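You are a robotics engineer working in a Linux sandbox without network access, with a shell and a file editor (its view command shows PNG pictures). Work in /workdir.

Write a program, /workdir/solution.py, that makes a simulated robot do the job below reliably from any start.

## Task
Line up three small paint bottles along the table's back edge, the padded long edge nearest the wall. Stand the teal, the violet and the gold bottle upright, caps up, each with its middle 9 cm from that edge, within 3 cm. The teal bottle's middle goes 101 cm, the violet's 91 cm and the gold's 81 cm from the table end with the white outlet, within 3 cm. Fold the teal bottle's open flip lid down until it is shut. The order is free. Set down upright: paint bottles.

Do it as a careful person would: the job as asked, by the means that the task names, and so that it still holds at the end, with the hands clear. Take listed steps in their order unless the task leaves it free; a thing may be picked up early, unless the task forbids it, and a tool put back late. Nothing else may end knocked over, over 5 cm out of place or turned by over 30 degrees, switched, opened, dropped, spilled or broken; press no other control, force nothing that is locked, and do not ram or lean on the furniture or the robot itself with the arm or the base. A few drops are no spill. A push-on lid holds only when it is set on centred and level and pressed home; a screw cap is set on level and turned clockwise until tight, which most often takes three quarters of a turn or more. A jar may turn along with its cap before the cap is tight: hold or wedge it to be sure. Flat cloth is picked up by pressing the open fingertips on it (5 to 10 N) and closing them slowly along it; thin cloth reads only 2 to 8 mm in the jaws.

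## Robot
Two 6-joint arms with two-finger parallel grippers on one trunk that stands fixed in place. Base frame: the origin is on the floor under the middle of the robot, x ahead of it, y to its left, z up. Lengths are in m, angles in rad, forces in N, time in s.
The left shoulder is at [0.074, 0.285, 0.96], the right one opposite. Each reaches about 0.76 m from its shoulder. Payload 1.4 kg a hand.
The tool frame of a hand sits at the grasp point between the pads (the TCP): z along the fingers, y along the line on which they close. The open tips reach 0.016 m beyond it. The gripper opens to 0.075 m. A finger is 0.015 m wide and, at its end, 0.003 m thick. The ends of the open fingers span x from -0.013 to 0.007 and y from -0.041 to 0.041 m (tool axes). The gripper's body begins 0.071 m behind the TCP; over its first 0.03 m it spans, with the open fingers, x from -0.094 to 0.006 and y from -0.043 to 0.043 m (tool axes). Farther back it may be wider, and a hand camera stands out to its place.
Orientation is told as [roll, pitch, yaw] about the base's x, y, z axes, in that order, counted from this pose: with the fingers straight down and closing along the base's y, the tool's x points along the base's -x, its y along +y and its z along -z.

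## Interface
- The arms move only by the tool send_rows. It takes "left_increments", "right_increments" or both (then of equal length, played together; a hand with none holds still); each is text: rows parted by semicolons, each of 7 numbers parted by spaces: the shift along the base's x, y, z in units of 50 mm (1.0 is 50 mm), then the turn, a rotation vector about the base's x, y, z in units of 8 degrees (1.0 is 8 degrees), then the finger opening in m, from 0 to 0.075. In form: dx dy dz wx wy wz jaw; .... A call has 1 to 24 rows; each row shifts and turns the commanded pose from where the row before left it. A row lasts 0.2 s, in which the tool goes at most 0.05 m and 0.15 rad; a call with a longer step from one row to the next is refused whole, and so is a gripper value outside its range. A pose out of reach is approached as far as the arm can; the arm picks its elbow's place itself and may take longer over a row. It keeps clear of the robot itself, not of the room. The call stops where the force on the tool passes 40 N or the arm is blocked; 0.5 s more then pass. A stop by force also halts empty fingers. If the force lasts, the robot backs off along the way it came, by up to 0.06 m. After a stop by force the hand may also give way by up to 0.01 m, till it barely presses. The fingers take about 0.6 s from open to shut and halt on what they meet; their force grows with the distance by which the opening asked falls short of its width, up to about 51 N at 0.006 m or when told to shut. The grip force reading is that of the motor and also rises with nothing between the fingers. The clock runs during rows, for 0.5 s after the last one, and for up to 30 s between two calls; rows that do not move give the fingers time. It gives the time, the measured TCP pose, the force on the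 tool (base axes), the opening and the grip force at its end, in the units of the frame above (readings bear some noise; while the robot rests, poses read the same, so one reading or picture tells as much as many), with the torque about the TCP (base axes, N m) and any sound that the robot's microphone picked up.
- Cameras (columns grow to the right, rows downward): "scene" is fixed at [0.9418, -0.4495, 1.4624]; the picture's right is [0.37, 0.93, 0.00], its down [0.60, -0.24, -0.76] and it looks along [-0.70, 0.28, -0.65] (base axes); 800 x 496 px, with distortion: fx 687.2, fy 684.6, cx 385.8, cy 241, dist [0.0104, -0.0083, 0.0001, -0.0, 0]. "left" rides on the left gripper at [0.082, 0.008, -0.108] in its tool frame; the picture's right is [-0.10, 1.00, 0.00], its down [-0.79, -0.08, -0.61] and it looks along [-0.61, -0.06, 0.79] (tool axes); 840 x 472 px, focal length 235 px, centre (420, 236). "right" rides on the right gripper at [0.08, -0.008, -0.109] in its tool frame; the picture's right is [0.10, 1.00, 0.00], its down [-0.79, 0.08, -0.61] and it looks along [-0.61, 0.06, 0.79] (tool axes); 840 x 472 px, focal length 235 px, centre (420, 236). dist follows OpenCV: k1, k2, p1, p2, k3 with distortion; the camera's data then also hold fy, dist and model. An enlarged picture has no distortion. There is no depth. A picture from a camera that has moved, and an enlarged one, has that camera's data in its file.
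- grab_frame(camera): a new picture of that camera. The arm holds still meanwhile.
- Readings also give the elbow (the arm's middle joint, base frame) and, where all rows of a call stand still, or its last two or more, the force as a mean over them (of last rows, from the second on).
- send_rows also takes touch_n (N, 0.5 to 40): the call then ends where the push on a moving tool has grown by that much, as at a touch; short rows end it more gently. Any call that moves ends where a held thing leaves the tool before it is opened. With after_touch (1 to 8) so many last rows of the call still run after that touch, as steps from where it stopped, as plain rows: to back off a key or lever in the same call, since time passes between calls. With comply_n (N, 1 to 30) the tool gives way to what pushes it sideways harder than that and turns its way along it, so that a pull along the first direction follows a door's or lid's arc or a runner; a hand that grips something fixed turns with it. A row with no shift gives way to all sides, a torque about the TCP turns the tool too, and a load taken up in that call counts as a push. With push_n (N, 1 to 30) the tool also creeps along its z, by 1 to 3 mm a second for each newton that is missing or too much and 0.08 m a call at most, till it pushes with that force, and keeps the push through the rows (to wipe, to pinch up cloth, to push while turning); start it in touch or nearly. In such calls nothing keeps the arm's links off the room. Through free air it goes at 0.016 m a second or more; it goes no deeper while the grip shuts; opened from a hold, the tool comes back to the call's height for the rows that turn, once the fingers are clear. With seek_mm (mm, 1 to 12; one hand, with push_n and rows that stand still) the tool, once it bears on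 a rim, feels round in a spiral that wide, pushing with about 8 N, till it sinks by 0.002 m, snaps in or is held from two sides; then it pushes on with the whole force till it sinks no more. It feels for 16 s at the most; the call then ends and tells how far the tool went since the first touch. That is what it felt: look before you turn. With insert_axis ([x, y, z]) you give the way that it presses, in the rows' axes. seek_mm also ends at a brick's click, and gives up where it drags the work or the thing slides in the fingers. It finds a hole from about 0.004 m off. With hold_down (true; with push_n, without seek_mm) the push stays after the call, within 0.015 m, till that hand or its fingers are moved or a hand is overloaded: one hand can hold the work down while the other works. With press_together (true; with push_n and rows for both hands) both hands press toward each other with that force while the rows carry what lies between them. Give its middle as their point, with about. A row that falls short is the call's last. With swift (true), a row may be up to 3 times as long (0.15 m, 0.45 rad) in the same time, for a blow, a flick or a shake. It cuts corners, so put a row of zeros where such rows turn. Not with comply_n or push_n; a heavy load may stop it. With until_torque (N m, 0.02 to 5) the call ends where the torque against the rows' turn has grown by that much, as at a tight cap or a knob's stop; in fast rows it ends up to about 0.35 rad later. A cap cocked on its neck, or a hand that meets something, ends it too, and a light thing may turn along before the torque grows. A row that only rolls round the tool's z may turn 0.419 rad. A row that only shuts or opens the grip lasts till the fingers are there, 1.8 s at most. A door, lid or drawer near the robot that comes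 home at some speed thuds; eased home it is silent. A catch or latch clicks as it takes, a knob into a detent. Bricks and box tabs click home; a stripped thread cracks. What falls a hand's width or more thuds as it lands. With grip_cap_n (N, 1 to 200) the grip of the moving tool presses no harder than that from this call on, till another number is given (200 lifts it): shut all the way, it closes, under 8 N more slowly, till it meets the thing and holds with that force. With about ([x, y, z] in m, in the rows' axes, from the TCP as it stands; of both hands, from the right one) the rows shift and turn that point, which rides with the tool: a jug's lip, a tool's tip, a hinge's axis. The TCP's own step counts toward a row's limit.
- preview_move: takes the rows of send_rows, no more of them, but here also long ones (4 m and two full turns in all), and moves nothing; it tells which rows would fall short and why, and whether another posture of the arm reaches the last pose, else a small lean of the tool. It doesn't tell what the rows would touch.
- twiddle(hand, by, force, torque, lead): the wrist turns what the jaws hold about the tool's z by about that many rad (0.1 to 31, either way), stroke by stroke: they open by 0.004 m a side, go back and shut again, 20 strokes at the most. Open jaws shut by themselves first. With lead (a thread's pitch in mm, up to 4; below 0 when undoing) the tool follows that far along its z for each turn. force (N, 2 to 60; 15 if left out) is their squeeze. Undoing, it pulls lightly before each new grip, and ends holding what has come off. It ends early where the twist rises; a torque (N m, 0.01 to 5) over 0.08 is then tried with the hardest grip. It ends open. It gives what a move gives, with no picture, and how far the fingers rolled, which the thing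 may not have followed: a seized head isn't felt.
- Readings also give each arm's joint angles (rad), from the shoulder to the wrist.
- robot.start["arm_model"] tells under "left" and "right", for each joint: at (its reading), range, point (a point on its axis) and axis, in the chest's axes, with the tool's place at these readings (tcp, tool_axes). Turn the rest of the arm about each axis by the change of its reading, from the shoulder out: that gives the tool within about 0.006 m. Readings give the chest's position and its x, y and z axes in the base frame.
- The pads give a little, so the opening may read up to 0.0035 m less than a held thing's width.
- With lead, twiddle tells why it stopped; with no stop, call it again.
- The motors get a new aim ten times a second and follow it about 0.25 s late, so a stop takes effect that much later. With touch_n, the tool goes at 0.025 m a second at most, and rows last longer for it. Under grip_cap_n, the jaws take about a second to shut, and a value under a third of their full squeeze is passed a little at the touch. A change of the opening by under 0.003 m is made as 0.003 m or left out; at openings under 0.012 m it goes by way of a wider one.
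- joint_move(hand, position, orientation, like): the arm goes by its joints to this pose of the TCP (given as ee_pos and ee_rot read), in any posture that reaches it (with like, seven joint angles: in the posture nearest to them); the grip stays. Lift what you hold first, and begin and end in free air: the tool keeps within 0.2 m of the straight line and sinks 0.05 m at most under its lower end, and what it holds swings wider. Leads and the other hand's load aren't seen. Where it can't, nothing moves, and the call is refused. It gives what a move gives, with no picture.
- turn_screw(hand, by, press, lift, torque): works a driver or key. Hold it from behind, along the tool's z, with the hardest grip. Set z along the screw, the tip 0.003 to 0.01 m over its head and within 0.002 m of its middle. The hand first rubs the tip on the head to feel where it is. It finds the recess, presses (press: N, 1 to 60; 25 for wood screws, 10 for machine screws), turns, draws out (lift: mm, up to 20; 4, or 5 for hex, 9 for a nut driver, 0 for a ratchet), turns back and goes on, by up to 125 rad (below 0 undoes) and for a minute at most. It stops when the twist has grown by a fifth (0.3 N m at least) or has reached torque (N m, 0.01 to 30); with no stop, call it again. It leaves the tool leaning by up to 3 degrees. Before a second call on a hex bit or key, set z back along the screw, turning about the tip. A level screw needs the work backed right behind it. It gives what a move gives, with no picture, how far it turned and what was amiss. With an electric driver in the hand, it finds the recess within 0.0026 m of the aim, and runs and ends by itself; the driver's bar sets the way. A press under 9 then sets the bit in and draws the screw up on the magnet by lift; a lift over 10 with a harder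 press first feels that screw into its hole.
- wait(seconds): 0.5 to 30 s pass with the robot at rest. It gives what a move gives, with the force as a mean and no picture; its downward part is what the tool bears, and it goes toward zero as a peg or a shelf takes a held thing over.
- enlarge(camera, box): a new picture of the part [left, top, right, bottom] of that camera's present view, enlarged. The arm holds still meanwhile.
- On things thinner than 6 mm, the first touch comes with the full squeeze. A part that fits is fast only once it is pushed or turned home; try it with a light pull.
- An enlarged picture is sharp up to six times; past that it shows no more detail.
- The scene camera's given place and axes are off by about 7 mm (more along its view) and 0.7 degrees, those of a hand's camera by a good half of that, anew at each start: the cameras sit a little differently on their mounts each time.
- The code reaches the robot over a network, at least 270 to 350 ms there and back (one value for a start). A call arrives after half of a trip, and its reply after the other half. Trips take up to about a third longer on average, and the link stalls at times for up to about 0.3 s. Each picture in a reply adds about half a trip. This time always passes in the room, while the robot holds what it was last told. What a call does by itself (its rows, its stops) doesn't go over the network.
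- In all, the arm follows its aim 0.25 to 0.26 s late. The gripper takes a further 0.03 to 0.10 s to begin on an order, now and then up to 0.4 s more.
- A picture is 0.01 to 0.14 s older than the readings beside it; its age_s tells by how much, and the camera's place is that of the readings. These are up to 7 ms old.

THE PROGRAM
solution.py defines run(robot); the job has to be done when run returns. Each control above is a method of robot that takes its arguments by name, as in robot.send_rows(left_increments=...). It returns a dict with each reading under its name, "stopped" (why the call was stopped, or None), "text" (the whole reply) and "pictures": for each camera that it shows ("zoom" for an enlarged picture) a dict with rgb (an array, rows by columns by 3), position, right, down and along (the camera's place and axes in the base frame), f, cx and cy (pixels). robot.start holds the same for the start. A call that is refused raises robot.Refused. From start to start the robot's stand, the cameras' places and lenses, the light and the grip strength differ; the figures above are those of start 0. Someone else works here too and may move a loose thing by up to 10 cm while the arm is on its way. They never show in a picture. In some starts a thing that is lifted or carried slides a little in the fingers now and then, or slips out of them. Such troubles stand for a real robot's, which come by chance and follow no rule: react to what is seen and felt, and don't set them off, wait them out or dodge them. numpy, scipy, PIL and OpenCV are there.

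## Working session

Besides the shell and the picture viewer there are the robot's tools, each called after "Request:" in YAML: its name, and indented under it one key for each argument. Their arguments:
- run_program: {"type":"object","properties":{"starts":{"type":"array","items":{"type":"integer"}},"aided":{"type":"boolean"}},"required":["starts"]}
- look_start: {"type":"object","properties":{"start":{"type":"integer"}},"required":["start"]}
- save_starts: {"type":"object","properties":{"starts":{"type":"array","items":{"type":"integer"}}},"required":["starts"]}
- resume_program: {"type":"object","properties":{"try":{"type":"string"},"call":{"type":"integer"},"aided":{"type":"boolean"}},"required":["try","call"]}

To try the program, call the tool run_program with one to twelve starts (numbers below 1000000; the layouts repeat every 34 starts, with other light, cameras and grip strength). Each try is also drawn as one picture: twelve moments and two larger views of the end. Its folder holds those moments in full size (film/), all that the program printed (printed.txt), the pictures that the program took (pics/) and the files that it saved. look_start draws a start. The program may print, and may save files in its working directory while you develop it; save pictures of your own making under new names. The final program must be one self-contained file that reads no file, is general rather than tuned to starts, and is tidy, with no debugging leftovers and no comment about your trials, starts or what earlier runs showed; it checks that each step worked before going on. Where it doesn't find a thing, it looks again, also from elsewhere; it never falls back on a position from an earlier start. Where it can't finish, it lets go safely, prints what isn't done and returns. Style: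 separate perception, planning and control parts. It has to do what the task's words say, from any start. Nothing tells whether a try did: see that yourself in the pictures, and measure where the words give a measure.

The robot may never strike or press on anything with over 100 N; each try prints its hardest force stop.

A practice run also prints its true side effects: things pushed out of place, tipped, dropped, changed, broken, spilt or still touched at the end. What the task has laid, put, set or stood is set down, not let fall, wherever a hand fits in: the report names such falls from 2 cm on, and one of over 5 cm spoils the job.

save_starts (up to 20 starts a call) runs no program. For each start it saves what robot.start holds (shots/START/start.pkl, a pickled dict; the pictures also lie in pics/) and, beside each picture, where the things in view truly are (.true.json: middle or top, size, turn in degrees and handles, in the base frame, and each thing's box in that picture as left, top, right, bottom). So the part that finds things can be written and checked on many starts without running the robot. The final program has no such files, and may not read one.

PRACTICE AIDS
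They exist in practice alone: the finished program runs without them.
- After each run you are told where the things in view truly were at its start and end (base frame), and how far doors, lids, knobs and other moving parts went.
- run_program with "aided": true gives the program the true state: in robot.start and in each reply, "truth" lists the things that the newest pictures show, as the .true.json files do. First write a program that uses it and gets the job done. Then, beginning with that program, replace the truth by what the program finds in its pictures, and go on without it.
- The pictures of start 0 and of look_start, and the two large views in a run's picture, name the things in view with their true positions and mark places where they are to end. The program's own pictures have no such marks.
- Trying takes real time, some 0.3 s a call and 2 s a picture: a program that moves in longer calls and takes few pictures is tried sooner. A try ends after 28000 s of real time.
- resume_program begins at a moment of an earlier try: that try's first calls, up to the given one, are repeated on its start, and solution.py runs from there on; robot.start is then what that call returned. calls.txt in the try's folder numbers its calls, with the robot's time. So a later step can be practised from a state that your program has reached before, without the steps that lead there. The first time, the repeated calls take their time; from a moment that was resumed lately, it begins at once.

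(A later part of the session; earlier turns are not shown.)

```bash
cd /workdir && ls && wc -l src/*.py && cat src/00_head.py src/10_robot.py src/20_view.py src/22_bottle.py
```

```text
dev
my
pics
runs
shots
solution.py
src
start0
   76 src/00_head.py
   77 src/10_robot.py
  123 src/20_view.py
  211 src/22_bottle.py
   53 src/23_lid.py
  106 src/24_table.py
  137 src/26_survey.py
  102 src/28_eyes.py
  267 src/30_plan.py
  153 src/40_control.py
  277 src/50_job.py
 1582 total
"""Stands the teal, violet and gold paint bottles along the table's back edge and shuts the teal lid.

Parts: geometry and robot model, perception, planning, control, and the job itself.
Lengths are in m, forces in N, angles in rad unless a name or a comment says degrees.
"""
import copy
import itertools
from dataclasses import dataclass, replace
from functools import cached_property

import cv2
import numpy as np
from scipy import ndimage
from scipy.spatial.transform import Rotation

# The job: how far each bottle stands from the back edge and from the end with the outlet.
FROM_EDGE = 0.09
FROM_END = {"gold": 0.81, "violet": 0.91, "teal": 1.01}
OPEN_LID = "teal"

# The bottle, by height over its foot.
RADIUS = 0.016
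MIDDLE = 0.048
CAP_RADIUS = 0.0127
HINGE_HEIGHT = 0.098
LENGTH = 0.103

HANDS = ("left", "right")
X, Y, UP = np.eye(3)


# =====================================================================================
# Geometry
# =====================================================================================

def turn(vector):
    """Rotation matrix (or matrices) of a rotation vector."""
    return Rotation.from_rotvec(vector).as_matrix()


def turn_vector(matrix):
    return Rotation.from_matrix(matrix).as_rotvec()


def unit(v):
    return v / np.maximum(np.linalg.norm(v, axis=-1, keepdims=True), 1e-9)


def level(heading):
    """Level unit vector(s) of a heading in degrees."""
    a = np.radians(heading)
    return np.stack([np.cos(a), np.sin(a), np.zeros_like(a)], -1)


def heading_of(v):
    return np.degrees(np.arctan2(v[..., 1], v[..., 0]))


def wrap(degrees):
    return (degrees + 180.0) % 360.0 - 180.0


def nearest_rotation(matrix):
    u, _, vt = np.linalg.svd(matrix)
    return u @ vt


FINGERS_DOWN = np.diag([-1.0, 1.0, -1.0])


def posture(heading, pitch):
    """Tool axes, from degrees. Pitch 0 is fingers down; below 0 they point toward the heading
    with the camera beneath them, above 0 away from it with the camera above them."""
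    ahead, pitch = level(heading), np.radians(pitch)[..., None]
    x, z = -np.cos(pitch) * ahead + np.sin(pitch) * UP, -np.sin(pitch) * ahead - np.cos(pitch) * UP
    return np.stack([x, np.cross(z, x), z], -1)


# =====================================================================================
# Robot model
# =====================================================================================

JOINTS = [0, 1, 3, 4, 5, 6]     # the third of the seven readings is no joint
WIDEST = 0.075
FINGERTIP = np.array([0.007, 0.0, 0.016])   # the end of the fingers' straight edge, on the camera's side
STIFFNESS = np.array([80.0, 80.0, 80.0, 10.0, 10.0, 10.0])      # N m a rad, of each joint


def other_than(hand):
    return HANDS[1 - HANDS.index(hand)]


def hand_balls(jaw):
    """The hand as balls: rows of x, y, z in the tool's frame and radius."""
    finger = [(-0.003, 0.002, 0.009, 0.007), (-0.005, 0.003, -0.006, 0.009), (-0.008, 0.005, -0.024, 0.012),
              (-0.010, 0.009, -0.048, 0.015), (-0.034, 0.009, -0.053, 0.014), (-0.056, 0.009, -0.058, 0.013),
              (-0.076, 0.009, -0.063, 0.012)]
    balls = [(x, side * (jaw / 2 + y), z, r) for x, y, z, r in finger for side in (-1, 1)]
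    balls += [(x, y, -0.088, 0.022) for x in (-0.016, -0.044, -0.072) for y in (-0.023, 0.023)]
    balls += [(-0.044, 0, -0.115, 0.034), (-0.044, 0, -0.15, 0.036), (-0.06, 0, -0.185, 0.048),
              (-0.045, 0, -0.24, 0.045)]
    balls += [(x, 0, -0.108, 0.013) for x in (0.01, 0.035, 0.06)] + [(0.086, 0, -0.113, 0.02)]
    return np.array(balls)


class Arm:
    """Kinematics of one arm as its motors read it; every method takes many postures at once."""

    def __init__(self, model, chest):
        self.home = np.array(model["at"])[JOINTS]
        self.limits = np.array(model["range"])[JOINTS]
        self.pivots = np.array(model["point"])[JOINTS] + chest
        self.axes = unit(np.array(model["axis"])[JOINTS])
        self.tool = np.array(model["tcp"]) + chest
        self.tool_axes = nearest_rotation(np.array(model["tool_axes"]).T)

    def forward(self, angles):
        """The tool's places and axes, and the joints' pivots and axes."""
        rotation, shift = np.eye(3)[None], np.zeros((len(angles), 3))
        pivots, axes = [], []
        for pivot, axis, change in zip(self.pivots, self.axes, (angles - self.home).T):
            pivots.append(rotation @ pivot + shift)
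            rotation = rotation @ turn(change[:, None] * axis)
            axes.append(rotation @ axis)
            shift = pivots[-1] - rotation @ pivot
        return rotation @ self.tool + shift, rotation @ self.tool_axes, np.stack(pivots, 1), np.stack(axes, 1)

    def jacobian(self, angles, point=None):
        """How a point that rides on the tool shifts (rows 0 to 2) and turns (3 to 5) with each joint."""
        place, _, pivots, axes = self.forward(angles)
        lever = (place if point is None else point)[:, None] - pivots
        return np.concatenate([np.cross(axes, lever), axes], 2).transpose(0, 2, 1)

    def bend(self, angles):
        """How far the aims of the joints and of the tool lead for each newton with which the fingers' end presses down."""
        place, axes, _, _ = self.forward(angles)
        lead = -self.jacobian(angles, place + axes @ FINGERTIP)[:, 2] / STIFFNESS
        return lead, np.linalg.norm(self.jacobian(angles)[:, :3] @ lead[..., None], axis=(1, 2))

    def inverse(self, places, orientations, angles, rounds=12):
        """Joint angles near the given ones, and their room to the limits (below 0: out of reach)."""
        scale = np.array([1, 1, 1, 0.2, 0.2, 0.2])
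        for _ in range(rounds):
            place, axes, _, _ = self.forward(angles)
            miss = np.hstack([places - place, turn_vector(orientations @ axes.transpose(0, 2, 1))]) * scale
            if np.abs(miss).max() < 1e-4:
                break
            slope = self.jacobian(angles) * scale[:, None]
            normal = slope.transpose(0, 2, 1) @ slope + 2e-5 * np.eye(6)
            step = np.linalg.solve(normal, slope.transpose(0, 2, 1) @ miss[..., None])[..., 0]
            angles = np.clip(angles + step / np.maximum(1, np.abs(step).max(1, keepdims=True) / 0.5), *self.limits.T)
        room = np.minimum(angles - self.limits[:, 0], self.limits[:, 1] - angles).min(1)
        return angles, np.where(np.abs(miss).max(1) < 1e-3, room, -1.0)


# =====================================================================================
# Perception: pictures
# =====================================================================================

# Where a hand camera sees its own gripper, in units of the focal length from the centre.
OWN_GRIPPER = np.array([[-.32, -.22], [.36, -.22], [.98, .36], [.72, 1.02], [-.72, 1.02], [-.83, .36]])


def ramp(x, low, high):
    """0 at low, 1 at high, straight in between."""
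    return np.clip((x - low) / (high - low), 0.0, 1.0)


class View:
    """An undistorted picture with its camera's place."""

    def __init__(self, picture, hand=None):
        self.hand = hand
        self.origin = np.array(picture["position"], float)
        self.axes = nearest_rotation(np.array([picture[k] for k in ("right", "down", "along")]).T)
        self.focal = np.array([picture["f"], picture.get("fy", picture["f"])], float)
        self.centre = np.array([picture["cx"], picture["cy"]]) - 0.5
        self.rgb = np.ascontiguousarray(picture["rgb"], np.uint8)
        if np.any(picture.get("dist", 0)):
            matrix = np.diag([*self.focal, 1.0])
            matrix[:2, 2] = self.centre
            self.rgb = cv2.undistort(self.rgb, matrix, np.array(picture["dist"], float))
        self.size = np.array(self.rgb.shape[1::-1])

    @cached_property
    def colours(self):
        """The picture with the bright, nearly grey things below the camera made white (1, 1, 1)."""
        rgb = cv2.GaussianBlur(self.rgb.astype(np.float32), (0, 0), 0.7) + 3.0
        rows, columns = np.mgrid[2:self.size[1]:4, 2:self.size[0]:4]
        below = self.rays(np.stack([columns, rows], -1))[..., 2] < -0.15
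        pixels = rgb[rows, columns]
        pale = np.ptp(pixels, axis=-1) < 0.3 * pixels.max(-1)
        pixels = pixels[pale & below] if (pale & below).sum() > 200 else pixels.reshape(-1, 3)
        brightness = pixels.sum(1)
        return rgb / np.median(pixels[brightness >= np.percentile(brightness, 70)], axis=0)

    @cached_property
    def slopes(self):
        """For each pixel, the squares and the product of its colour slopes along columns and rows."""
        rgb = np.sqrt(self.colours)
        dx, dy = (cv2.Sobel(rgb, cv2.CV_32F, *order, scale=1 / 8) for order in ((1, 0), (0, 1)))
        return np.dstack([(dx * dx).sum(2), (dx * dy).sum(2), (dy * dy).sum(2)])

    def edge_fit(self, points, tangents):
        """From 0 to 1 for each row of points with their tangents: how sharp an edge runs along them."""
        step = self.project(points + tangents) - self.project(points)
        length = np.linalg.norm(step, axis=-1) + 1e-9
        nx, ny = step[..., 1] / length, -step[..., 0] / length
        xx, xy, yy = np.moveaxis(self.sample(self.slopes, points), -1, 0)
        slope = np.sqrt(np.maximum(xx * nx * nx + 2 * xy * nx * ny + yy * ny * ny, 0))
        return np.average(slope / (slope + 0.04), weights=np.minimum(length, 20), axis=-1)

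    def project(self, points):
        """Pixels of points; those behind the camera land far outside."""
        local = (points - self.origin) @ self.axes
        depth = local[..., 2:]
        return np.where(depth > 0.005, local[..., :2] / np.maximum(depth, 0.005) * self.focal + self.centre, -1e4)

    def rays(self, pixels):
        flat = (pixels - self.centre) / self.focal
        return unit(np.concatenate([flat, np.ones_like(flat[..., :1])], -1)) @ self.axes.T

    def on_level(self, pixels, height):
        """Where the pixels' rays meet a level plane; nan for those that don't."""
        rays = self.rays(pixels)
        with np.errstate(divide="ignore", invalid="ignore"):
            reach = (height - self.origin[2]) / rays[..., 2:]
        return self.origin + np.where(reach > 0, reach, np.nan) * rays

    def sample(self, image, points, outside=0.0):
        """The image's values at the points' pixels."""
        pixels = self.project(points).astype(np.float32).reshape(-1, 2)
        count, width = len(pixels), 1024
        grid = np.pad(pixels, ((0, -count % width), (0, 0))).reshape(-1, width, 2)
        values = cv2.remap(image, grid, None, cv2.INTER_LINEAR, borderValue=(outside,) * 4)
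        return values.reshape(-1, *image.shape[2:])[:count].reshape(points.shape[:-1] + image.shape[2:])

    def open_sight(self):
        """1 where the picture shows the room, 0 where it may show the camera's own gripper."""
        mask = np.ones(self.rgb.shape[:2], np.float32)
        if self.hand:
            cv2.fillPoly(mask, [np.int32(OWN_GRIPPER * self.focal + self.centre)], 0)
        return mask

    def segments(self, shortest=18):
        """Straight edges as pairs of pixels."""
        grey = np.uint8(255 * (cv2.cvtColor(self.rgb, cv2.COLOR_RGB2GRAY) / 255) ** 0.6)
        found = cv2.createLineSegmentDetector(cv2.LSD_REFINE_STD, 0.8, 0.6, 1.5).detect(grey)[0]
        ends = np.zeros((0, 2, 2)) if found is None else found.reshape(-1, 2, 2).astype(float)
        column, row = np.int32(np.clip(ends.mean(1), 0, self.size - 1)).T
        long_enough = np.linalg.norm(ends[:, 0] - ends[:, 1], axis=1) > shortest
        return ends[long_enough & (self.open_sight()[row, column] > 0)]

    def misalignment(self, spread):
        """The turn that makes the room's straight edges run along the base's axes, with its
        information matrix. spread is how large a turn is to be expected."""
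        ends = self.segments()
        if len(ends) < 3:
            return np.zeros(3), np.eye(3) / spread ** 2
        length = np.linalg.norm(ends[:, 0] - ends[:, 1], axis=1)
        normals = unit(np.cross(self.rays(ends[:, 0]), self.rays(ends[:, 1])))
        noise = np.radians(0.15) + 0.5 / length
        trials = np.array(list(itertools.product(np.linspace(-2, 2, 17) * spread, repeat=3)))
        off = np.abs(normals + np.cross(trials[:, None], normals)).min(2)
        votes = np.exp(-0.5 * off ** 2 / (noise ** 2 + (0.1 * spread) ** 2)) @ length
        correction = trials[np.argmax(votes * np.exp(-0.5 * (trials ** 2).sum(1) / (4 * spread) ** 2))]
        for tolerance in [2] * 4 + [1] * 8:
            turned = normals @ turn(correction).T
            direction = np.eye(3)[np.abs(turned).argmin(1)]
            off = (turned * direction).sum(1)
            weight = noise ** -2 / (1 + (off / (tolerance * noise)) ** 2) ** 2
            slope = np.cross(turned, direction)
            information = (slope.T * weight) @ slope + np.eye(3) / spread ** 2
            step = np.linalg.solve(information, (slope.T * weight) @ off + correction / spread ** 2)
            correction = turn_vector(turn(-step) @ turn(correction))
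        return correction, information


# =====================================================================================
# Perception: bottles
# =====================================================================================

PAINT, LABEL, CAP = range(3)
PAINT_HUE = {"teal": 188.0, "violet": 266.0, "gold": 39.0}
LABEL_SPAN = (0.0087, 0.0493)
SHOULDER = 0.077
CAP_BASE = 0.0828


@dataclass(frozen=True)
class Bottle:
    colour: str
    middle: np.ndarray
    axis: np.ndarray            # from the foot to the cap
    lid_open: bool = False
    likeness: float = 0.0       # how well a picture bore it out
    fold: np.ndarray = None     # where seen: from the open lid's hinge across the cap
    gape: float = 0.0           # and by how many degrees it stands open

    @property
    def standing(self):
        return self.axis[2] > 0.9

    @property
    def top(self):
        return HINGE_HEIGHT if self.lid_open else LENGTH

    @property
    def crown(self):
        return self.middle + (self.top - MIDDLE) * self.axis

    @property
    def balls(self):
        heights = np.arange(0.013, 0.125 if self.lid_open else 0.1, 0.0155)
        return np.c_[self.middle + np.outer(heights - MIDDLE, self.axis), np.full(len(heights), RADIUS + 0.001)]


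def rest_height(axis):
    """How high the middle of a bottle with this axis lies over its lowest point."""
    rise = np.abs(axis[..., 2])
    return MIDDLE * rise + RADIUS * np.sqrt(np.maximum(1 - rise ** 2, 0))


def evidence(view, colour):
    """For each pixel, from -1 to 1: how much it looks like that paint, like label and like cap."""
    rgb = view.colours
    hue, saturation, value = cv2.split(cv2.cvtColor(rgb, cv2.COLOR_RGB2HSV))
    red, green, blue = cv2.split(cv2.GaussianBlur(rgb, (0, 0), 0.9))
    warmth, greenness = (red - blue) / green, 1 - (red + blue) / (2 * green)
    paint = ramp(np.abs(wrap(hue - PAINT_HUE[colour])), 20, 10) * ramp(saturation, 0.25, 0.45)
    label = ramp(np.abs(wrap(hue - 41)), 24, 14) * ramp(saturation, 0.08, 0.15) * ramp(saturation, 0.48, 0.34)
    cap = ramp(greenness, 0.01, 0.04) * ramp(np.abs(warmth + 0.04), 0.16, 0.1) * ramp(value, 0.9, 0.72)
    glint = ramp(value, 1.15, 1.3)
    parts = np.maximum(paint, 0.5 * glint), label * ramp(value, 0.2, 0.4), cap * ramp(value, 0.12, 0.22)
    return [np.float32(2 * part - 1) for part in parts]


class Surface:
    """Points on the bottle's skin, to be laid over a picture at many trial poses at once."""

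    def __init__(self, spacing, around, top=LENGTH):
        outline = [(0, 0, PAINT), (0, 0.015, PAINT), (0.0015, RADIUS, PAINT), (LABEL_SPAN[0], RADIUS, LABEL),
                   (LABEL_SPAN[1], RADIUS, PAINT), (SHOULDER, RADIUS, PAINT), (SHOULDER + 0.004, 0.0145, PAINT),
                   (CAP_BASE, 0.009, None), (CAP_BASE, CAP_RADIUS, CAP), (top, CAP_RADIUS, CAP), (top, 0, None)]
        rings = []
        for (h0, r0, part), (h1, r1, _) in zip(outline, outline[1:]):
            span = np.hypot(h1 - h0, r1 - r0)
            count = int(np.ceil(span / spacing))
            for t in (np.arange(count) + 0.5) / count if part is not None else ():
                rings.append((h0 + t * (h1 - h0), r0 + t * (r1 - r0), (r0 - r1) / span, (h1 - h0) / span,
                              span / count, part))
        height, radius, along, outward, width, part = np.repeat(np.array(rings), around, axis=0).T
        angle = 2 * np.pi * ((np.arange(len(part)) % around) + 0.618 * (np.arange(len(part)) // around)) / around
        self.points = np.float32([radius * np.cos(angle), radius * np.sin(angle), height - MIDDLE]).T
        self.normals = np.float32([outward * np.cos(angle), outward * np.sin(angle), along]).T
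        self.areas = np.float32(width * 2 * np.pi * radius / around)
        self.parts = [part == k for k in (PAINT, LABEL, CAP)]
        self.screens = [(top - 1e-4 - MIDDLE, CAP_RADIUS, part == PAINT), (0.092 - MIDDLE, CAP_RADIUS, part == PAINT),
                        (SHOULDER - MIDDLE, RADIUS, part == CAP)]

    def overlay(self, view, middles, axes):
        """The points at each pose, and how many pixels each of them covers."""
        to_camera = view.origin - middles
        up = (to_camera * axes).sum(-1)
        across = to_camera - up[:, None] * axes
        frames = np.stack([unit(across), np.cross(axes, unit(across)), axes], 1)
        sight = np.float32([np.linalg.norm(across, axis=1), 0 * up, up]).T[:, None] - self.points
        cover = np.maximum(np.einsum("knj,nj->kn", sight, self.normals), 0)
        cover *= self.areas * view.focal[0] ** 2 / np.einsum("knj,knj->kn", sight, sight) ** 1.5
        for height, radius, hidden in self.screens:
            points, rays = self.points[hidden], sight[:, hidden]
            reach = (height - points[:, 2]) / (rays[..., 2] + 1e-9)
            miss = np.hypot(points[:, 0] + reach * rays[..., 0], points[:, 1] + reach * rays[..., 1])
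            cover[:, hidden] *= np.where((reach > 0) & (reach < 1), ramp(miss, radius - 5e-4, radius + 5e-4), 1)
        return middles[:, None] + self.points @ frames, cover

    def match(self, view, maps, middles, axes):
        """For each pose and part: the evidence that it covers, and the pixels that it covers."""
        points, cover = self.overlay(view, middles, axes)
        sums = [(view.sample(image, points[:, part]) * cover[:, part]).sum(1) for image, part in zip(maps, self.parts)]
        return np.stack(sums, 1), np.stack([cover[:, part].sum(1) for part in self.parts], 1)


def outline(view, middles, axes, top):
    """Points and tangents on the bottle's visible edges, for many poses."""
    to_camera = view.origin - middles
    up = (to_camera * axes).sum(-1, keepdims=True)
    across = to_camera - up * axes
    distance = np.linalg.norm(across, axis=1, keepdims=True)
    frames = np.stack([unit(across), np.cross(axes, unit(across)), axes], 1)
    points, tangents = [], []

    def add(radius, angle, height, d_angle, d_height):
        angle, height, d_angle, d_height = np.broadcast_arrays(angle, height, d_angle, d_height)
        cos, sin = radius * np.cos(angle), radius * np.sin(angle)
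        points.append(np.stack([cos, sin, height - MIDDLE], -1))
        tangents.append(np.stack([-sin * d_angle, cos * d_angle, d_height], -1))

    t = (np.arange(24) + 0.5) / 24
    for radius, low, high, rings in ((RADIUS, 0.002, SHOULDER, (0.001, *LABEL_SPAN)),
                                     (CAP_RADIUS, CAP_BASE, top, (CAP_BASE,))):
        rim = np.arccos(np.minimum(radius / distance, 0.99))
        for side in (-rim, rim):
            add(radius, side, low + t * (high - low), 0.0, (high - low) / len(t))
        for height in rings:
            add(radius, rim * (2 * t - 1), height, 2 * rim / len(t), 0.0)
    from_above = up > top - MIDDLE
    add(CAP_RADIUS, rim * (2 * t - 1), top, 2 * rim / len(t), 0.0)
    add(CAP_RADIUS, np.pi + (np.pi - rim) * (2 * t - 1), top, from_above * 2 * (np.pi - rim) / len(t), 0.0)
    return middles[:, None] + np.concatenate(points, 1) @ frames, np.concatenate(tangents, 1) @ frames


def climb(score, start, spread, rounds=12, count=60):
    """Maximises a score that takes many parameter rows at once, by the cross-entropy method."""
    random = np.random.default_rng(0)
    mean, shape = np.array(start, float), np.diag(np.square(spread))
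    for _ in range(rounds):
        steps = random.standard_normal((count // 2, len(mean))) @ np.linalg.cholesky(shape).T
        steps = np.vstack([steps, -steps])
        best = steps[np.argsort(-score(mean + steps))[:count // 6]]
        mean = mean + best.mean(0)
        shape = 0.3 * shape + 0.7 * best.T @ best / len(best)
    return mean


def likeness(sums, pixels):
    """From 0 to 1: high only where paint, label and cap all show where they should."""
    shares = (sums + pixels + 1e-3) / (2 * pixels + 2e-3)
    weights = np.sqrt(pixels + 1e-9)
    return np.exp(np.average(np.log(np.maximum(shares, 0.02)), weights=weights, axis=-1))


def fit_bottle(view, maps, bottle, shifts, turns):
    """Fits the bottle to the picture, first by its colours and then by its edges.

    shifts and turns are the ways in which it may differ from the given one, each as large as is likely.
    """
    surface = Surface(0.002, 26, bottle.top)
    shifts, turns = np.reshape(shifts, (-1, 3)), np.reshape(turns, (-1, 3))
    size = surface.match(view, maps, bottle.middle[None], bottle.axis[None])[1].sum()

    def poses(rows):
        return bottle.middle + rows[:, :len(shifts)] @ shifts, turn(rows[:, len(shifts):] @ turns) @ bottle.axis

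    def by_colours(rows):
        return surface.match(view, maps, *poses(rows))[0].sum(1) / size - 0.01 * (rows ** 2).sum(1)

    def by_edges(rows):
        return view.edge_fit(*outline(view, *poses(rows), bottle.top)) + 0.3 * by_colours(rows)

    ways = len(shifts) + len(turns)
    rough = climb(by_colours, np.zeros(ways), np.ones(ways), rounds=8)
    middles, axes = poses(climb(by_edges, rough, np.full(ways, 0.35), rounds=10)[None])
    merit = likeness(*surface.match(view, maps, middles, axes)) * view.edge_fit(*outline(view, middles, axes, bottle.top))
    return replace(bottle, middle=middles[0], axis=axes[0], likeness=merit[0])


def find_bottle(view, colour, lid_open, table, area, table_doubt=0.005):
    """The best likeness of this bottle, lying or standing, in the area (lowest and highest x, y); or None."""
    maps = evidence(view, colour)
    spots = np.stack(np.meshgrid(*(np.arange(low, high, 0.008) for low, high in zip(*area)), table), -1).reshape(-1, 3)
    middles, axes = [], []
    for height, ways in ((RADIUS, level(np.arange(0, 360, 20))), (0.07, UP[None])):
        painted = spots[view.sample(maps[PAINT], spots + height * UP, -1.0) > 0.3] + height * UP
        painted = painted[::1 + len(painted) // 400]
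        middles.append((painted[:, None] - (0.07 - MIDDLE) * ways).reshape(-1, 3))
        axes.append(np.tile(ways, (len(painted), 1)))
    middles, axes = np.vstack(middles), np.vstack(axes)
    if not len(middles):
        return None
    rough = Surface(0.006, 8)
    merit = np.concatenate([likeness(*rough.match(view, maps, middles[i:i + 1000], axes[i:i + 1000]))
                            for i in range(0, len(middles), 1000)])
    found = []
    while len(found) < 3 and merit.max() > max([0.2] + [1.2 * bottle.likeness for bottle in found]):
        best = np.argmax(merit)
        guess = Bottle(colour, middles[best], axes[best], lid_open)
        sight = guess.middle - view.origin
        shifts = [0.007 * X, 0.007 * Y, table_doubt * sight / max(-sight[2], 0.3 * np.linalg.norm(sight))]
        found.append(fit_bottle(view, maps, guess, shifts, [] if guess.standing else 0.2 * UP))
        merit[(np.linalg.norm(middles - guess.middle, axis=1) < 0.03) & (axes @ guess.axis > 0.7)] = 0
    return max(found, key=lambda bottle: bottle.likeness, default=None)


def is_like(bottle, other, distance, degrees):
    """Whether two poses differ by less than so much."""
    return np.linalg.norm(bottle.middle - other.middle) < distance and bottle.axis @ other.axis > np.cos(np.radians(degrees))
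```

```bash
cd /workdir && cat src/23_lid.py src/24_table.py src/26_survey.py src/28_eyes.py
```

```text
def fit_held(view, bottle, closing, upright):
    """Fits a bottle between the fingers, which close along the given direction.

    Its camera sees it nearly end on: the cap tells where it is. Where it hangs upright over
    the plain table, the first edge on the way from the table to the cap is its foot, and tells its lean.
    """
    maps = evidence(view, bottle.colour)

    def shifted(guess, scale):
        ways = np.array([0.009 * guess.axis, 0.006 * np.cross(closing, guess.axis), 0.003 * closing])
        return fit_bottle(view, maps, guess, scale * ways, [])

    guesses = [replace(bottle, middle=bottle.middle + slide * bottle.axis) for slide in (-0.02, -0.008, 0.004, 0.016)]
    bottle = max((shifted(guess, 0.5) for guess in guesses), key=lambda fit: fit.likeness)
    crown = bottle.crown
    side = np.sign((view.origin - crown) @ np.cross(closing, bottle.axis))
    axes = turn(side * np.radians(np.arange(-24, 13))[:, None] * closing) @ bottle.axis
    outward, arc = side * np.cross(closing, axes)[:, None], np.radians(np.arange(-32, 33, 4))[:, None]
    feet = (crown - (bottle.top - 0.002) * axes)[:, None] + RADIUS * (np.cos(arc) * outward + np.sin(arc) * closing)
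    sharpness = view.edge_fit(feet, 0.001 * (np.cos(arc) * closing - np.sin(arc) * outward))
    fits = [shifted(replace(bottle, middle=crown - (bottle.top - MIDDLE) * axes[k], axis=axes[k]), 0.4)
            for k in range(5, len(axes))
            if upright and sharpness[k] > 0.45 >= sharpness[k - 1] and sharpness[k - 5:k - 2].max() < 0.3]
    return next((fit for fit in fits if fit.likeness > 0.8 * bottle.likeness), bottle)


def find_lid(view, bottle):
    """The bottle with its lid as this view shows it, if it stands open."""
    frame = np.linalg.svd(bottle.axis[None])[2][1:]
    bearing, angle = (np.radians(grid).reshape(-1, 1) for grid in np.meshgrid(np.arange(0, 360, 4), np.arange(24, 151, 6)))
    fold = np.hstack([np.cos(bearing), np.sin(bearing)]) @ frame
    out, across = np.cos(angle) * fold + np.sin(angle) * bottle.axis, np.cross(bottle.axis, fold)
    crown = bottle.middle + (HINGE_HEIGHT - MIDDLE) * bottle.axis
    centres, back = crown + CAP_RADIUS * (out - fold) + 0.001 * out, np.cross(out, across)
    t = np.linspace(0, 2 * np.pi, 36, endpoint=False)[:, None]
    spokes = np.cos(t) * out[:, None] + np.sin(t) * across[:, None]
    facing = (back * unit(view.origin - centres)).sum(1)
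    rims = [centres[:, None] + depth * back[:, None] + CAP_RADIUS * spokes for depth in (0, LENGTH - HINGE_HEIGHT)]
    tangents = np.cross(back[:, None], spokes) * CAP_RADIUS * t[1]
    edges = sum(view.edge_fit(rim, tangents) for rim in rims) / 2

    grey = evidence(view, bottle.colour)[CAP].copy()
    cap = crown + CAP_RADIUS * np.hstack([np.cos(t), np.sin(t)]) @ frame
    cap = view.project(np.vstack([cap, cap + (CAP_BASE - HINGE_HEIGHT) * bottle.axis]))
    cv2.fillConvexPoly(grey, cv2.convexHull(np.int32(np.round(cap))), 0.0)
    disc = np.concatenate([centres[:, None] + 0.002 * back[:, None] + r * spokes for r in (0.005, 0.009, 0.0115)], 1)
    merit = view.sample(grey, disc).mean(1) * (0.25 + 0.75 * np.abs(facing)) * edges
    best = np.argmax(merit)
    if merit[best] < 0.09:
        return replace(bottle, fold=None, gape=0.0)
    return replace(bottle, fold=fold[best], gape=np.degrees(angle[best, 0]))


# =====================================================================================
# Perception: fingertips, table and clutter
# =====================================================================================

def fingertip_pixel(view, light, tip, base):
    """The pixel at which the finger ends that is expected from base to tip, dark against the light; None if unclear."""
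    zoom, reach = 3, 45
    corner = np.int32(view.project(tip)) - reach
    patch = light[corner[1]:corner[1] + 2 * reach, corner[0]:corner[0] + 2 * reach]
    dark = cv2.resize(patch, None, fx=zoom, fy=zoom, interpolation=cv2.INTER_CUBIC) < 0.5
    blobs, _ = ndimage.label(dark)
    column, row = np.int32((view.project(base) - corner) * zoom)
    rows, columns = np.nonzero((blobs == blobs[row, column]) & dark)
    if len(rows) < 1000 or np.ptp(columns[rows < rows.min() + 4 * zoom]) > 9 * zoom:
        return None
    end = rows < rows.min() + 1.5 * zoom
    pixel = corner + (np.array([columns[end].mean(), rows[end].mean()]) + 0.5) / zoom - 0.5
    return pixel if np.linalg.norm(pixel - view.project(tip)) < 25 else None


def table_border(view, height, inward, offsets, stretch):
    """Looks for the straight border between the bright top and the darker room.

    inward is the level direction across the border onto the top. The border is sought at the given
    offsets along it, and followed over the stretch (places along the other level axis).
    Returns its offset and the length over which it shows, or None.
    """
    along = np.abs(np.cross(UP, inward))
    grid = offsets[:, None, None] * inward + stretch[None, :, None] * along + height * UP
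    light = np.log(view.sample(view.colours[..., 1].copy(), grid, 0.01))
    seen = view.sample(view.open_sight(), grid) > 0.99
    spacing = offsets[1] - offsets[0]
    near, far = int(round(0.003 / spacing)), int(round(0.015 / spacing))

    def beside(steps):
        return light[np.clip(np.arange(len(light)) + steps, 0, len(light) - 1)]

    inside = np.minimum(beside(near), beside(far))
    outside = np.max([beside(-steps) for steps in (near, far, 3 * far, 5 * far)], axis=0)
    shows = ramp(inside - outside, 0.12, 0.3) * ramp(inside, np.log(0.55), np.log(0.7))
    shows *= np.roll(seen, far, axis=0) & np.roll(seen, -far, axis=0)
    shows[:far] = shows[-far:] = 0
    length = shows.sum(1) * abs(stretch[1] - stretch[0])
    if length.max() < 0.05:
        return None
    peaks = np.flatnonzero((length == ndimage.maximum_filter1d(length, 2 * far)) & (length > 0.6 * length.max()))
    band = slice(peaks[0] - near, peaks[0] + near + 1)
    steepness = np.maximum((np.exp(beside(1)) - np.exp(beside(-1)))[band] @ shows[peaks[0]], 0) ** 3
    return np.average(offsets[band], weights=steepness + 1e-12), length[peaks[0]]


def shows_outlet(view, corner, side):
    """Whether a plug, a small black lump with white all round it, sits near this corner of the table."""
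    steps = np.arange(0.0, 0.2, 0.002)
    grid = corner + steps[:, None, None] * X - side * steps[None, :, None] * Y + 0.05 * UP
    light = view.sample(np.where(view.open_sight() > 0, view.colours.max(2), np.float32(0.5)), grid, 0.5)
    black = ndimage.binary_opening(light < 0.35, np.ones((5, 5)))
    blobs, count = ndimage.label(black)
    for blob in (blobs == k for k in range(1, count + 1)):
        ring = ndimage.binary_dilation(blob, iterations=8) & ~ndimage.binary_dilation(blob, iterations=3)
        if 60 < blob.sum() < 900 and np.mean(light[ring] > 0.6) > 0.65:
            return True
    return False


def bare_table(view, height, edge):
    """1 where the picture shows the bare top: the smooth, pale parts that reach to its back edge."""
    value = view.colours.max(2)
    smooth = view.slopes[..., 0] + view.slopes[..., 2] < 0.022 ** 2
    smooth &= (value > 0.45) & (view.colours.min(2) > 0.6 * value) & (view.open_sight() > 0)
    blobs, count = ndimage.label(ndimage.binary_opening(smooth, np.ones((3, 3))))
    strip = np.stack(np.meshgrid(edge + np.array([0.02, 0.04, 0.08]), np.arange(-0.6, 0.6, 0.005), height), -1)
    pixels = np.int32(np.round(view.project(strip.reshape(-1, 3))))
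    columns, rows = pixels[((pixels >= 0) & (pixels < view.size)).all(1)].T
    hits = np.bincount(blobs[rows, columns], minlength=count + 1)
    bare = ndimage.binary_closing((hits[blobs] >= 10) & (blobs > 0), np.ones((5, 5)))
    return np.float32(ndimage.binary_dilation(bare))


class Clutter:
    """What may stand on the table: all the room through which no camera has seen the bare top."""

    CELL = 0.008
    LOWEST = 0.045      # lower things are not told from shadows

    def __init__(self, views, height, edge, bottles):
        self.corner = np.array([edge + 0.02, -0.7, height])
        cells = np.stack(np.meshgrid(*(np.arange(0.5, count) for count in (60, 175, 36)), indexing="ij"), -1)
        points = self.corner + self.CELL * cells
        filled = np.ones(points.shape[:3], bool)
        for view in views:
            filled &= view.sample(bare_table(view, height, edge), points) < 0.5
            for bottle in bottles:      # these are known better, and so is the room that they hide
                near = np.linalg.norm(points[..., :2] - bottle.middle[:2], axis=-1) < 0.085
                sight = bottle.balls[:, :3] - view.origin
                beside = (sight ** 2).sum(1) - (unit(points[near] - view.origin) @ sight.T) ** 2
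                filled[near] &= beside.min(1) > 0.026 ** 2
        filled = np.logical_and.accumulate(filled, axis=2)
        filled &= ndimage.binary_opening(filled[..., int(self.LOWEST / self.CELL)], np.ones((2, 2)))[..., None]
        self.distances = self.CELL * (ndimage.distance_transform_edt(~np.pad(filled, 20)) - 0.5)

    def distance(self, points):
        cells = (points - self.corner) / self.CELL + 19.5
        return ndimage.map_coordinates(self.distances, np.moveaxis(cells, -1, 0), order=1, cval=0.15)


# =====================================================================================
# Perception: where the table is, and how the robot's readings are off
# =====================================================================================

class Survey:
    """One linear Gaussian estimate of the table, the bottles' places and the robot's own errors.

    The motors' readings are off by an unknown angle at each joint and by a shift of the whole arm, and each
    camera by a shift on its mount. Seeing the same things from several postures brings these to light.
    """

    PLAY = np.radians(0.7)      # by about so much a wrist joint is off anew in each posture

    def __init__(self, arms):
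        self.arms = arms
        priors = {"table": ([0.75], [0.04]), "edge": ([0.0], [1.0]), "end": ([0.0], [2.0]),
                  "scene shift": ([0] * 3, [0.006] * 3), "scene turn": ([0] * 3, np.radians([0.5] * 3))}
        for hand in HANDS:
            priors[hand + " joints"] = [0] * 6, np.radians([0.5, 0.6, 0.7, 3.5, 2.5, 3.5])
            priors[hand + " shift"] = [0] * 3, [0.03] * 3
            priors[hand + " mount"] = [0] * 3, [0.0035] * 3
        priors.update({colour: ([0, 0], [1.0, 1.0]) for colour in FROM_END})
        ends = np.cumsum([len(mean) for mean, _ in priors.values()])
        self.slots = {name: slice(end - len(priors[name][0]), end) for name, end in zip(priors, ends)}
        self.state = np.concatenate([mean for mean, _ in priors.values()]).astype(float)
        self.doubt = np.diag(np.concatenate([spread for _, spread in priors.values()]) ** 2)
        for hand, arm in arms.items():      # pointing down before the shoulder, the fingertips are off by millimetres only
            angles, _ = arm.inverse(arm.pivots[1:2] + [0.28, 0, -0.06], FINGERS_DOWN[None], arm.home[None], rounds=40)
            self.observe(self.error_rows(hand, arm.jacobian(angles)[0])[:3], 0, 0.003 ** 2)

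    def __getitem__(self, name):
        value = self.state[self.slots[name]]
        return value[0] if len(value) == 1 else value.copy()

    def rows(self, name, block):
        block = np.atleast_2d(block)
        rows = np.zeros((len(block), len(self.state)))
        rows[:, self.slots[name]] = block
        return rows

    def error_rows(self, hand, jacobian):
        return self.rows(hand + " joints", jacobian) + self.rows(hand + " shift", np.eye(6, 3))

    def observe(self, rows, value, noise):
        """Takes in that rows @ state is value, unless that is too far from what is known."""
        noise = noise * np.eye(len(rows)) if np.isscalar(noise) else noise
        surprise = value - rows @ self.state
        weight = np.linalg.inv(rows @ self.doubt @ rows.T + noise)
        if surprise @ weight @ surprise > 9 + 2 * len(rows):
            return False
        gain = self.doubt @ rows.T @ weight
        self.state = self.state + gain @ surprise
        self.doubt = self.doubt - gain @ rows @ self.doubt
        self.doubt = (self.doubt + self.doubt.T) / 2
        return True

    def forget(self, name):
        slot = self.slots[name]
        self.doubt[slot, :] = self.doubt[:, slot] = 0
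        self.doubt[slot, slot] = np.eye(slot.stop - slot.start)

    def spread(self, name):
        return np.sqrt(np.diag(self.doubt)[self.slots[name]].max())

    def true_arm(self, hand):
        """The arm's model for true joint angles."""
        arm, shift = copy.copy(self.arms[hand]), self[hand + " shift"]
        arm.limits, arm.pivots, arm.tool = arm.limits + self[hand + " joints"][:, None], arm.pivots + shift, arm.tool + shift
        return arm

    def tool_error(self, hand, angles):
        """True minus read pose of the tool at these joint readings: shift and turn vector."""
        return self.error_rows(hand, self.arms[hand].jacobian(angles[None])[0]) @ self.state

    def adopt(self, view, angles=None, tool=None, by_lines=True):
        """Corrects a new view's camera pose. A hand's view comes with its joint and tool readings."""
        if view.hand:
            place, axes = tool
            jacobian = self.arms[view.hand].jacobian(angles[None], view.origin[None])[0]
            rows = self.error_rows(view.hand, jacobian) + self.rows(view.hand + " mount", np.eye(6, 3) @ axes)
            play = self.PLAY ** 2 * jacobian[:, 3:] @ jacobian[:, 3:].T
        else:
            rows = self.rows("scene shift", np.eye(6, 3)) + self.rows("scene turn", np.eye(6, 3, -3))
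            play = np.zeros((6, 6))
        shift, view.shift_rows = np.zeros(3), rows[:3]
        correction = turn(rows[3:] @ self.state)
        read_axes, view.axes = view.axes, correction @ view.axes
        if by_lines:
            noise = play[3:, 3:] + np.radians(0.4) ** 2 * np.eye(3)
            spread = np.sqrt(np.diag(rows[3:] @ self.doubt @ rows[3:].T + noise).max())
            rest, information = view.misalignment(spread)
            correction = turn(rest) @ correction
            view.axes = correction @ read_axes
            noise += np.linalg.inv(information - 0.9 * np.eye(3) / spread ** 2)
            self.observe(rows[3:], turn_vector(correction), noise)
            lever = play[:3, 3:] @ np.linalg.inv(noise)     # a turn that is the wrist's play shifts the camera too
            shift, view.shift_rows = lever @ turn_vector(correction), rows[:3] - lever @ rows[3:]
        if view.hand:
            view.mount, view.tool_axes = (view.origin - place) @ axes, correction @ axes
        view.read_origin = view.origin + shift
        return self.locate(view)

    def locate(self, view):
        """Puts the view's camera where the newest estimate has it."""
        view.origin = view.read_origin + view.shift_rows @ self.state
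        return view

    def tool_place(self, view):
        return view.origin - view.tool_axes @ (view.mount + self[view.hand + " mount"])

    def see_fingertip(self, view, tip, pixel):
        """tip, in the tool's frame, shows at this pixel."""
        across = np.linalg.svd((view.rays(pixel) @ view.tool_axes)[None])[2][1:]
        self.observe(self.rows(view.hand + " mount", across), across @ (tip - view.mount), 0.0007 ** 2)

    def see_border(self, view, name, inward, offset):
        """The table's edge or end shows at this offset along inward, on the table as now known."""
        slant = (offset - view.origin @ inward) / (self["table"] - view.origin[2])
        rows = (self.rows(name, inward.sum()) - self.rows("table", slant) - (inward - slant * UP) @ view.shift_rows)
        value = offset + (rows - self.rows(name, inward.sum())) @ self.state
        noise = 0.003 ** 2 + (0.005 * (view.origin[2] - self["table"]) * (1 + slant ** 2)) ** 2
        return self.observe(rows, value, noise)

    def see_bottle(self, view, bottle):
        """Takes in a bottle at rest, and gives it back as the corrected camera now has it."""
        sight = bottle.middle - view.origin
        distance = np.linalg.norm(sight)
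        blur = distance / view.focal[0]
        noise = (0.0025 ** 2 + (0.006 * distance) ** 2) * np.eye(3) + np.outer(sight, sight) * (30 * blur) ** 2
        rows = self.rows(bottle.colour, np.eye(3)[:, :2]) + self.rows("table", UP[:, None]) - view.shift_rows
        value = view.read_origin + sight - rest_height(bottle.axis) * UP
        if not self.observe(rows, value, noise):
            self.forget(bottle.colour)
            self.observe(rows, value, noise)
        return replace(bottle, middle=self.locate(view).origin + sight)


class Eyes:
    """Takes the pictures, finds things in them and keeps the survey up to date."""

    SURE = 0.26         # the likeness from which a find counts
    EXPECTED = 0.13     # the same for a bottle that shows where it should

    def __init__(self, robot, survey, hands):
        self.robot, self.survey, self.hands = robot, survey, hands
        self.backdrops = {hand: 0.0 for hand in HANDS}      # each pixel at its brightest, with the jaws wide open

    def look(self, camera, by_lines=True, picture=None):
        picture = picture or self.robot.grab_frame(camera=camera)["pictures"][camera]
        if camera not in HANDS:
            return self.survey.adopt(View(picture))
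        hand = self.hands[camera]
        view = self.survey.adopt(View(picture, camera), hand.angles, hand.read_tool, by_lines)
        if hand.read("grip_width") > WIDEST - 0.001:
            self.backdrops[camera] = np.maximum(self.backdrops[camera], view.colours.max(2))
        return view

    def note_fingertips(self, view):
        """Learns how the camera sits from where it sees its own wide open fingers."""
        place = self.survey.tool_place(view)
        for side in (-1, 1):
            tip = np.array([0.007, side * (WIDEST / 2 + 0.0015), 0.0135])
            base = tip + [-0.002, side * 0.004, -0.022]
            pixel = fingertip_pixel(view, self.backdrops[view.hand], *(place + view.tool_axes @ p for p in (tip, base)))
            if pixel is not None:
                self.survey.see_fingertip(view, tip, pixel)

    def note_edge(self, view):
        """Measures the table's back edge, the one toward the robot, where this view shows it."""
        survey = self.survey
        known = survey.spread("edge") < 0.1
        offsets = survey["edge"] + np.arange(-0.05, 0.05, 0.001) if known else np.arange(0.1, 0.6, 0.001)
        border = table_border(survey.locate(view), survey["table"], X, offsets, view.origin[1] + np.arange(-0.3, 0.3, 0.004))
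        return border is not None and border[1] > 0.12 and survey.see_border(view, "edge", X, border[0])

    def find_end(self, view, side):
        """The table's end on that side as an offset for the survey, and whether it has the outlet; or None."""
        survey = self.survey
        offsets = -side * survey.locate(view).origin[1] + np.arange(-0.55, 0.1, 0.001)
        border = table_border(view, survey["table"], -side * Y, offsets, survey["edge"] + np.arange(0.0, 0.4, 0.004))
        if border is None:
            return None
        return border[0], shows_outlet(view, np.array([survey["edge"], -side * border[0], survey["table"]]), side)

    def find(self, view, colour, lid_open):
        """The bottle at rest as this view shows it, anywhere on the table; or None."""
        survey = self.survey
        area = ([survey["edge"], -0.6], [survey["edge"] + 0.42, 0.6])
        bottle = find_bottle(survey.locate(view), colour, lid_open, survey["table"], area, 0.004 + survey.spread("table"))
        if bottle is None or bottle.likeness < self.SURE or unit(view.origin - bottle.middle)[2] < 0.35:
            return None
        return bottle

    def find_all(self, views, lid_open):
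        """The bottles by colour; for each, what most views agree on."""
        bottles = {}
        for colour in FROM_END:
            finds = [(view, self.find(view, colour, lid_open and colour == OPEN_LID)) for view in views]
            finds = [(view, bottle) for view, bottle in finds if bottle]
            groups = [[(view, other) for view, other in finds if is_like(bottle, other, 0.045, 25)] for _, bottle in finds]
            agreeing = max(groups, key=lambda group: sum(bottle.likeness for _, bottle in group), default=[])
            for view, bottle in sorted(agreeing, key=lambda find: find[1].likeness):
                self.survey.see_bottle(view, bottle)
                bottles[colour] = bottle
        return {colour: replace(bottle, middle=np.r_[self.survey[colour], self.survey["table"] + rest_height(bottle.axis)])
                for colour, bottle in bottles.items()}

    def for_hand(self, view, bottle):
        """The bottle of this view with its lid, placed so that the hand's poses lead to it."""
        bottle = find_lid(view, bottle) if bottle.lid_open else bottle
        slack = self.hands[view.hand].pose[:3] - self.survey.tool_place(view)
        return replace(bottle, middle=bottle.middle + slack)

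    def sight(self, hand, expected, by_lines=True):
        """A close look at a bottle at rest; None if it isn't about where it was."""
        view = self.look(hand, by_lines)
        maps, bottle = evidence(view, expected.colour), expected
        for scale in (1.0, 0.4):
            bottle = fit_bottle(view, maps, bottle, scale * np.diag([0.009, 0.009, 0.005]), [] if bottle.standing else scale * 0.15 * UP)
        if bottle.likeness < (self.EXPECTED if bottle.standing else self.SURE) or not is_like(bottle, expected, 0.025, 15):
            return None
        return self.for_hand(view, self.survey.see_bottle(view, bottle))

    def sight_held(self, hand, expected, upright):
        """A look at the bottle in that hand; None if it doesn't show."""
        view = self.look(hand, by_lines=upright)
        closing = view.tool_axes[:, 1]
        expected = replace(expected, axis=unit(expected.axis - closing * (closing @ expected.axis)))
        bottle = fit_held(view, expected, closing, upright)
        return self.for_hand(view, bottle) if bottle.likeness > self.EXPECTED else None

    def sight_from_side(self, hand, expected):
        """A level look at a standing bottle that the other hand holds; None if it doesn't show."""
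        view = self.look(hand, by_lines=False)
        maps = evidence(view, expected.colour)
        bottle = fit_bottle(view, maps, fit_bottle(view, maps, expected, 0.009 * np.eye(3), []), 0.004 * np.eye(3), [])
        return replace(self.for_hand(view, bottle), fold=expected.fold) if bottle.likeness > self.EXPECTED else None
```

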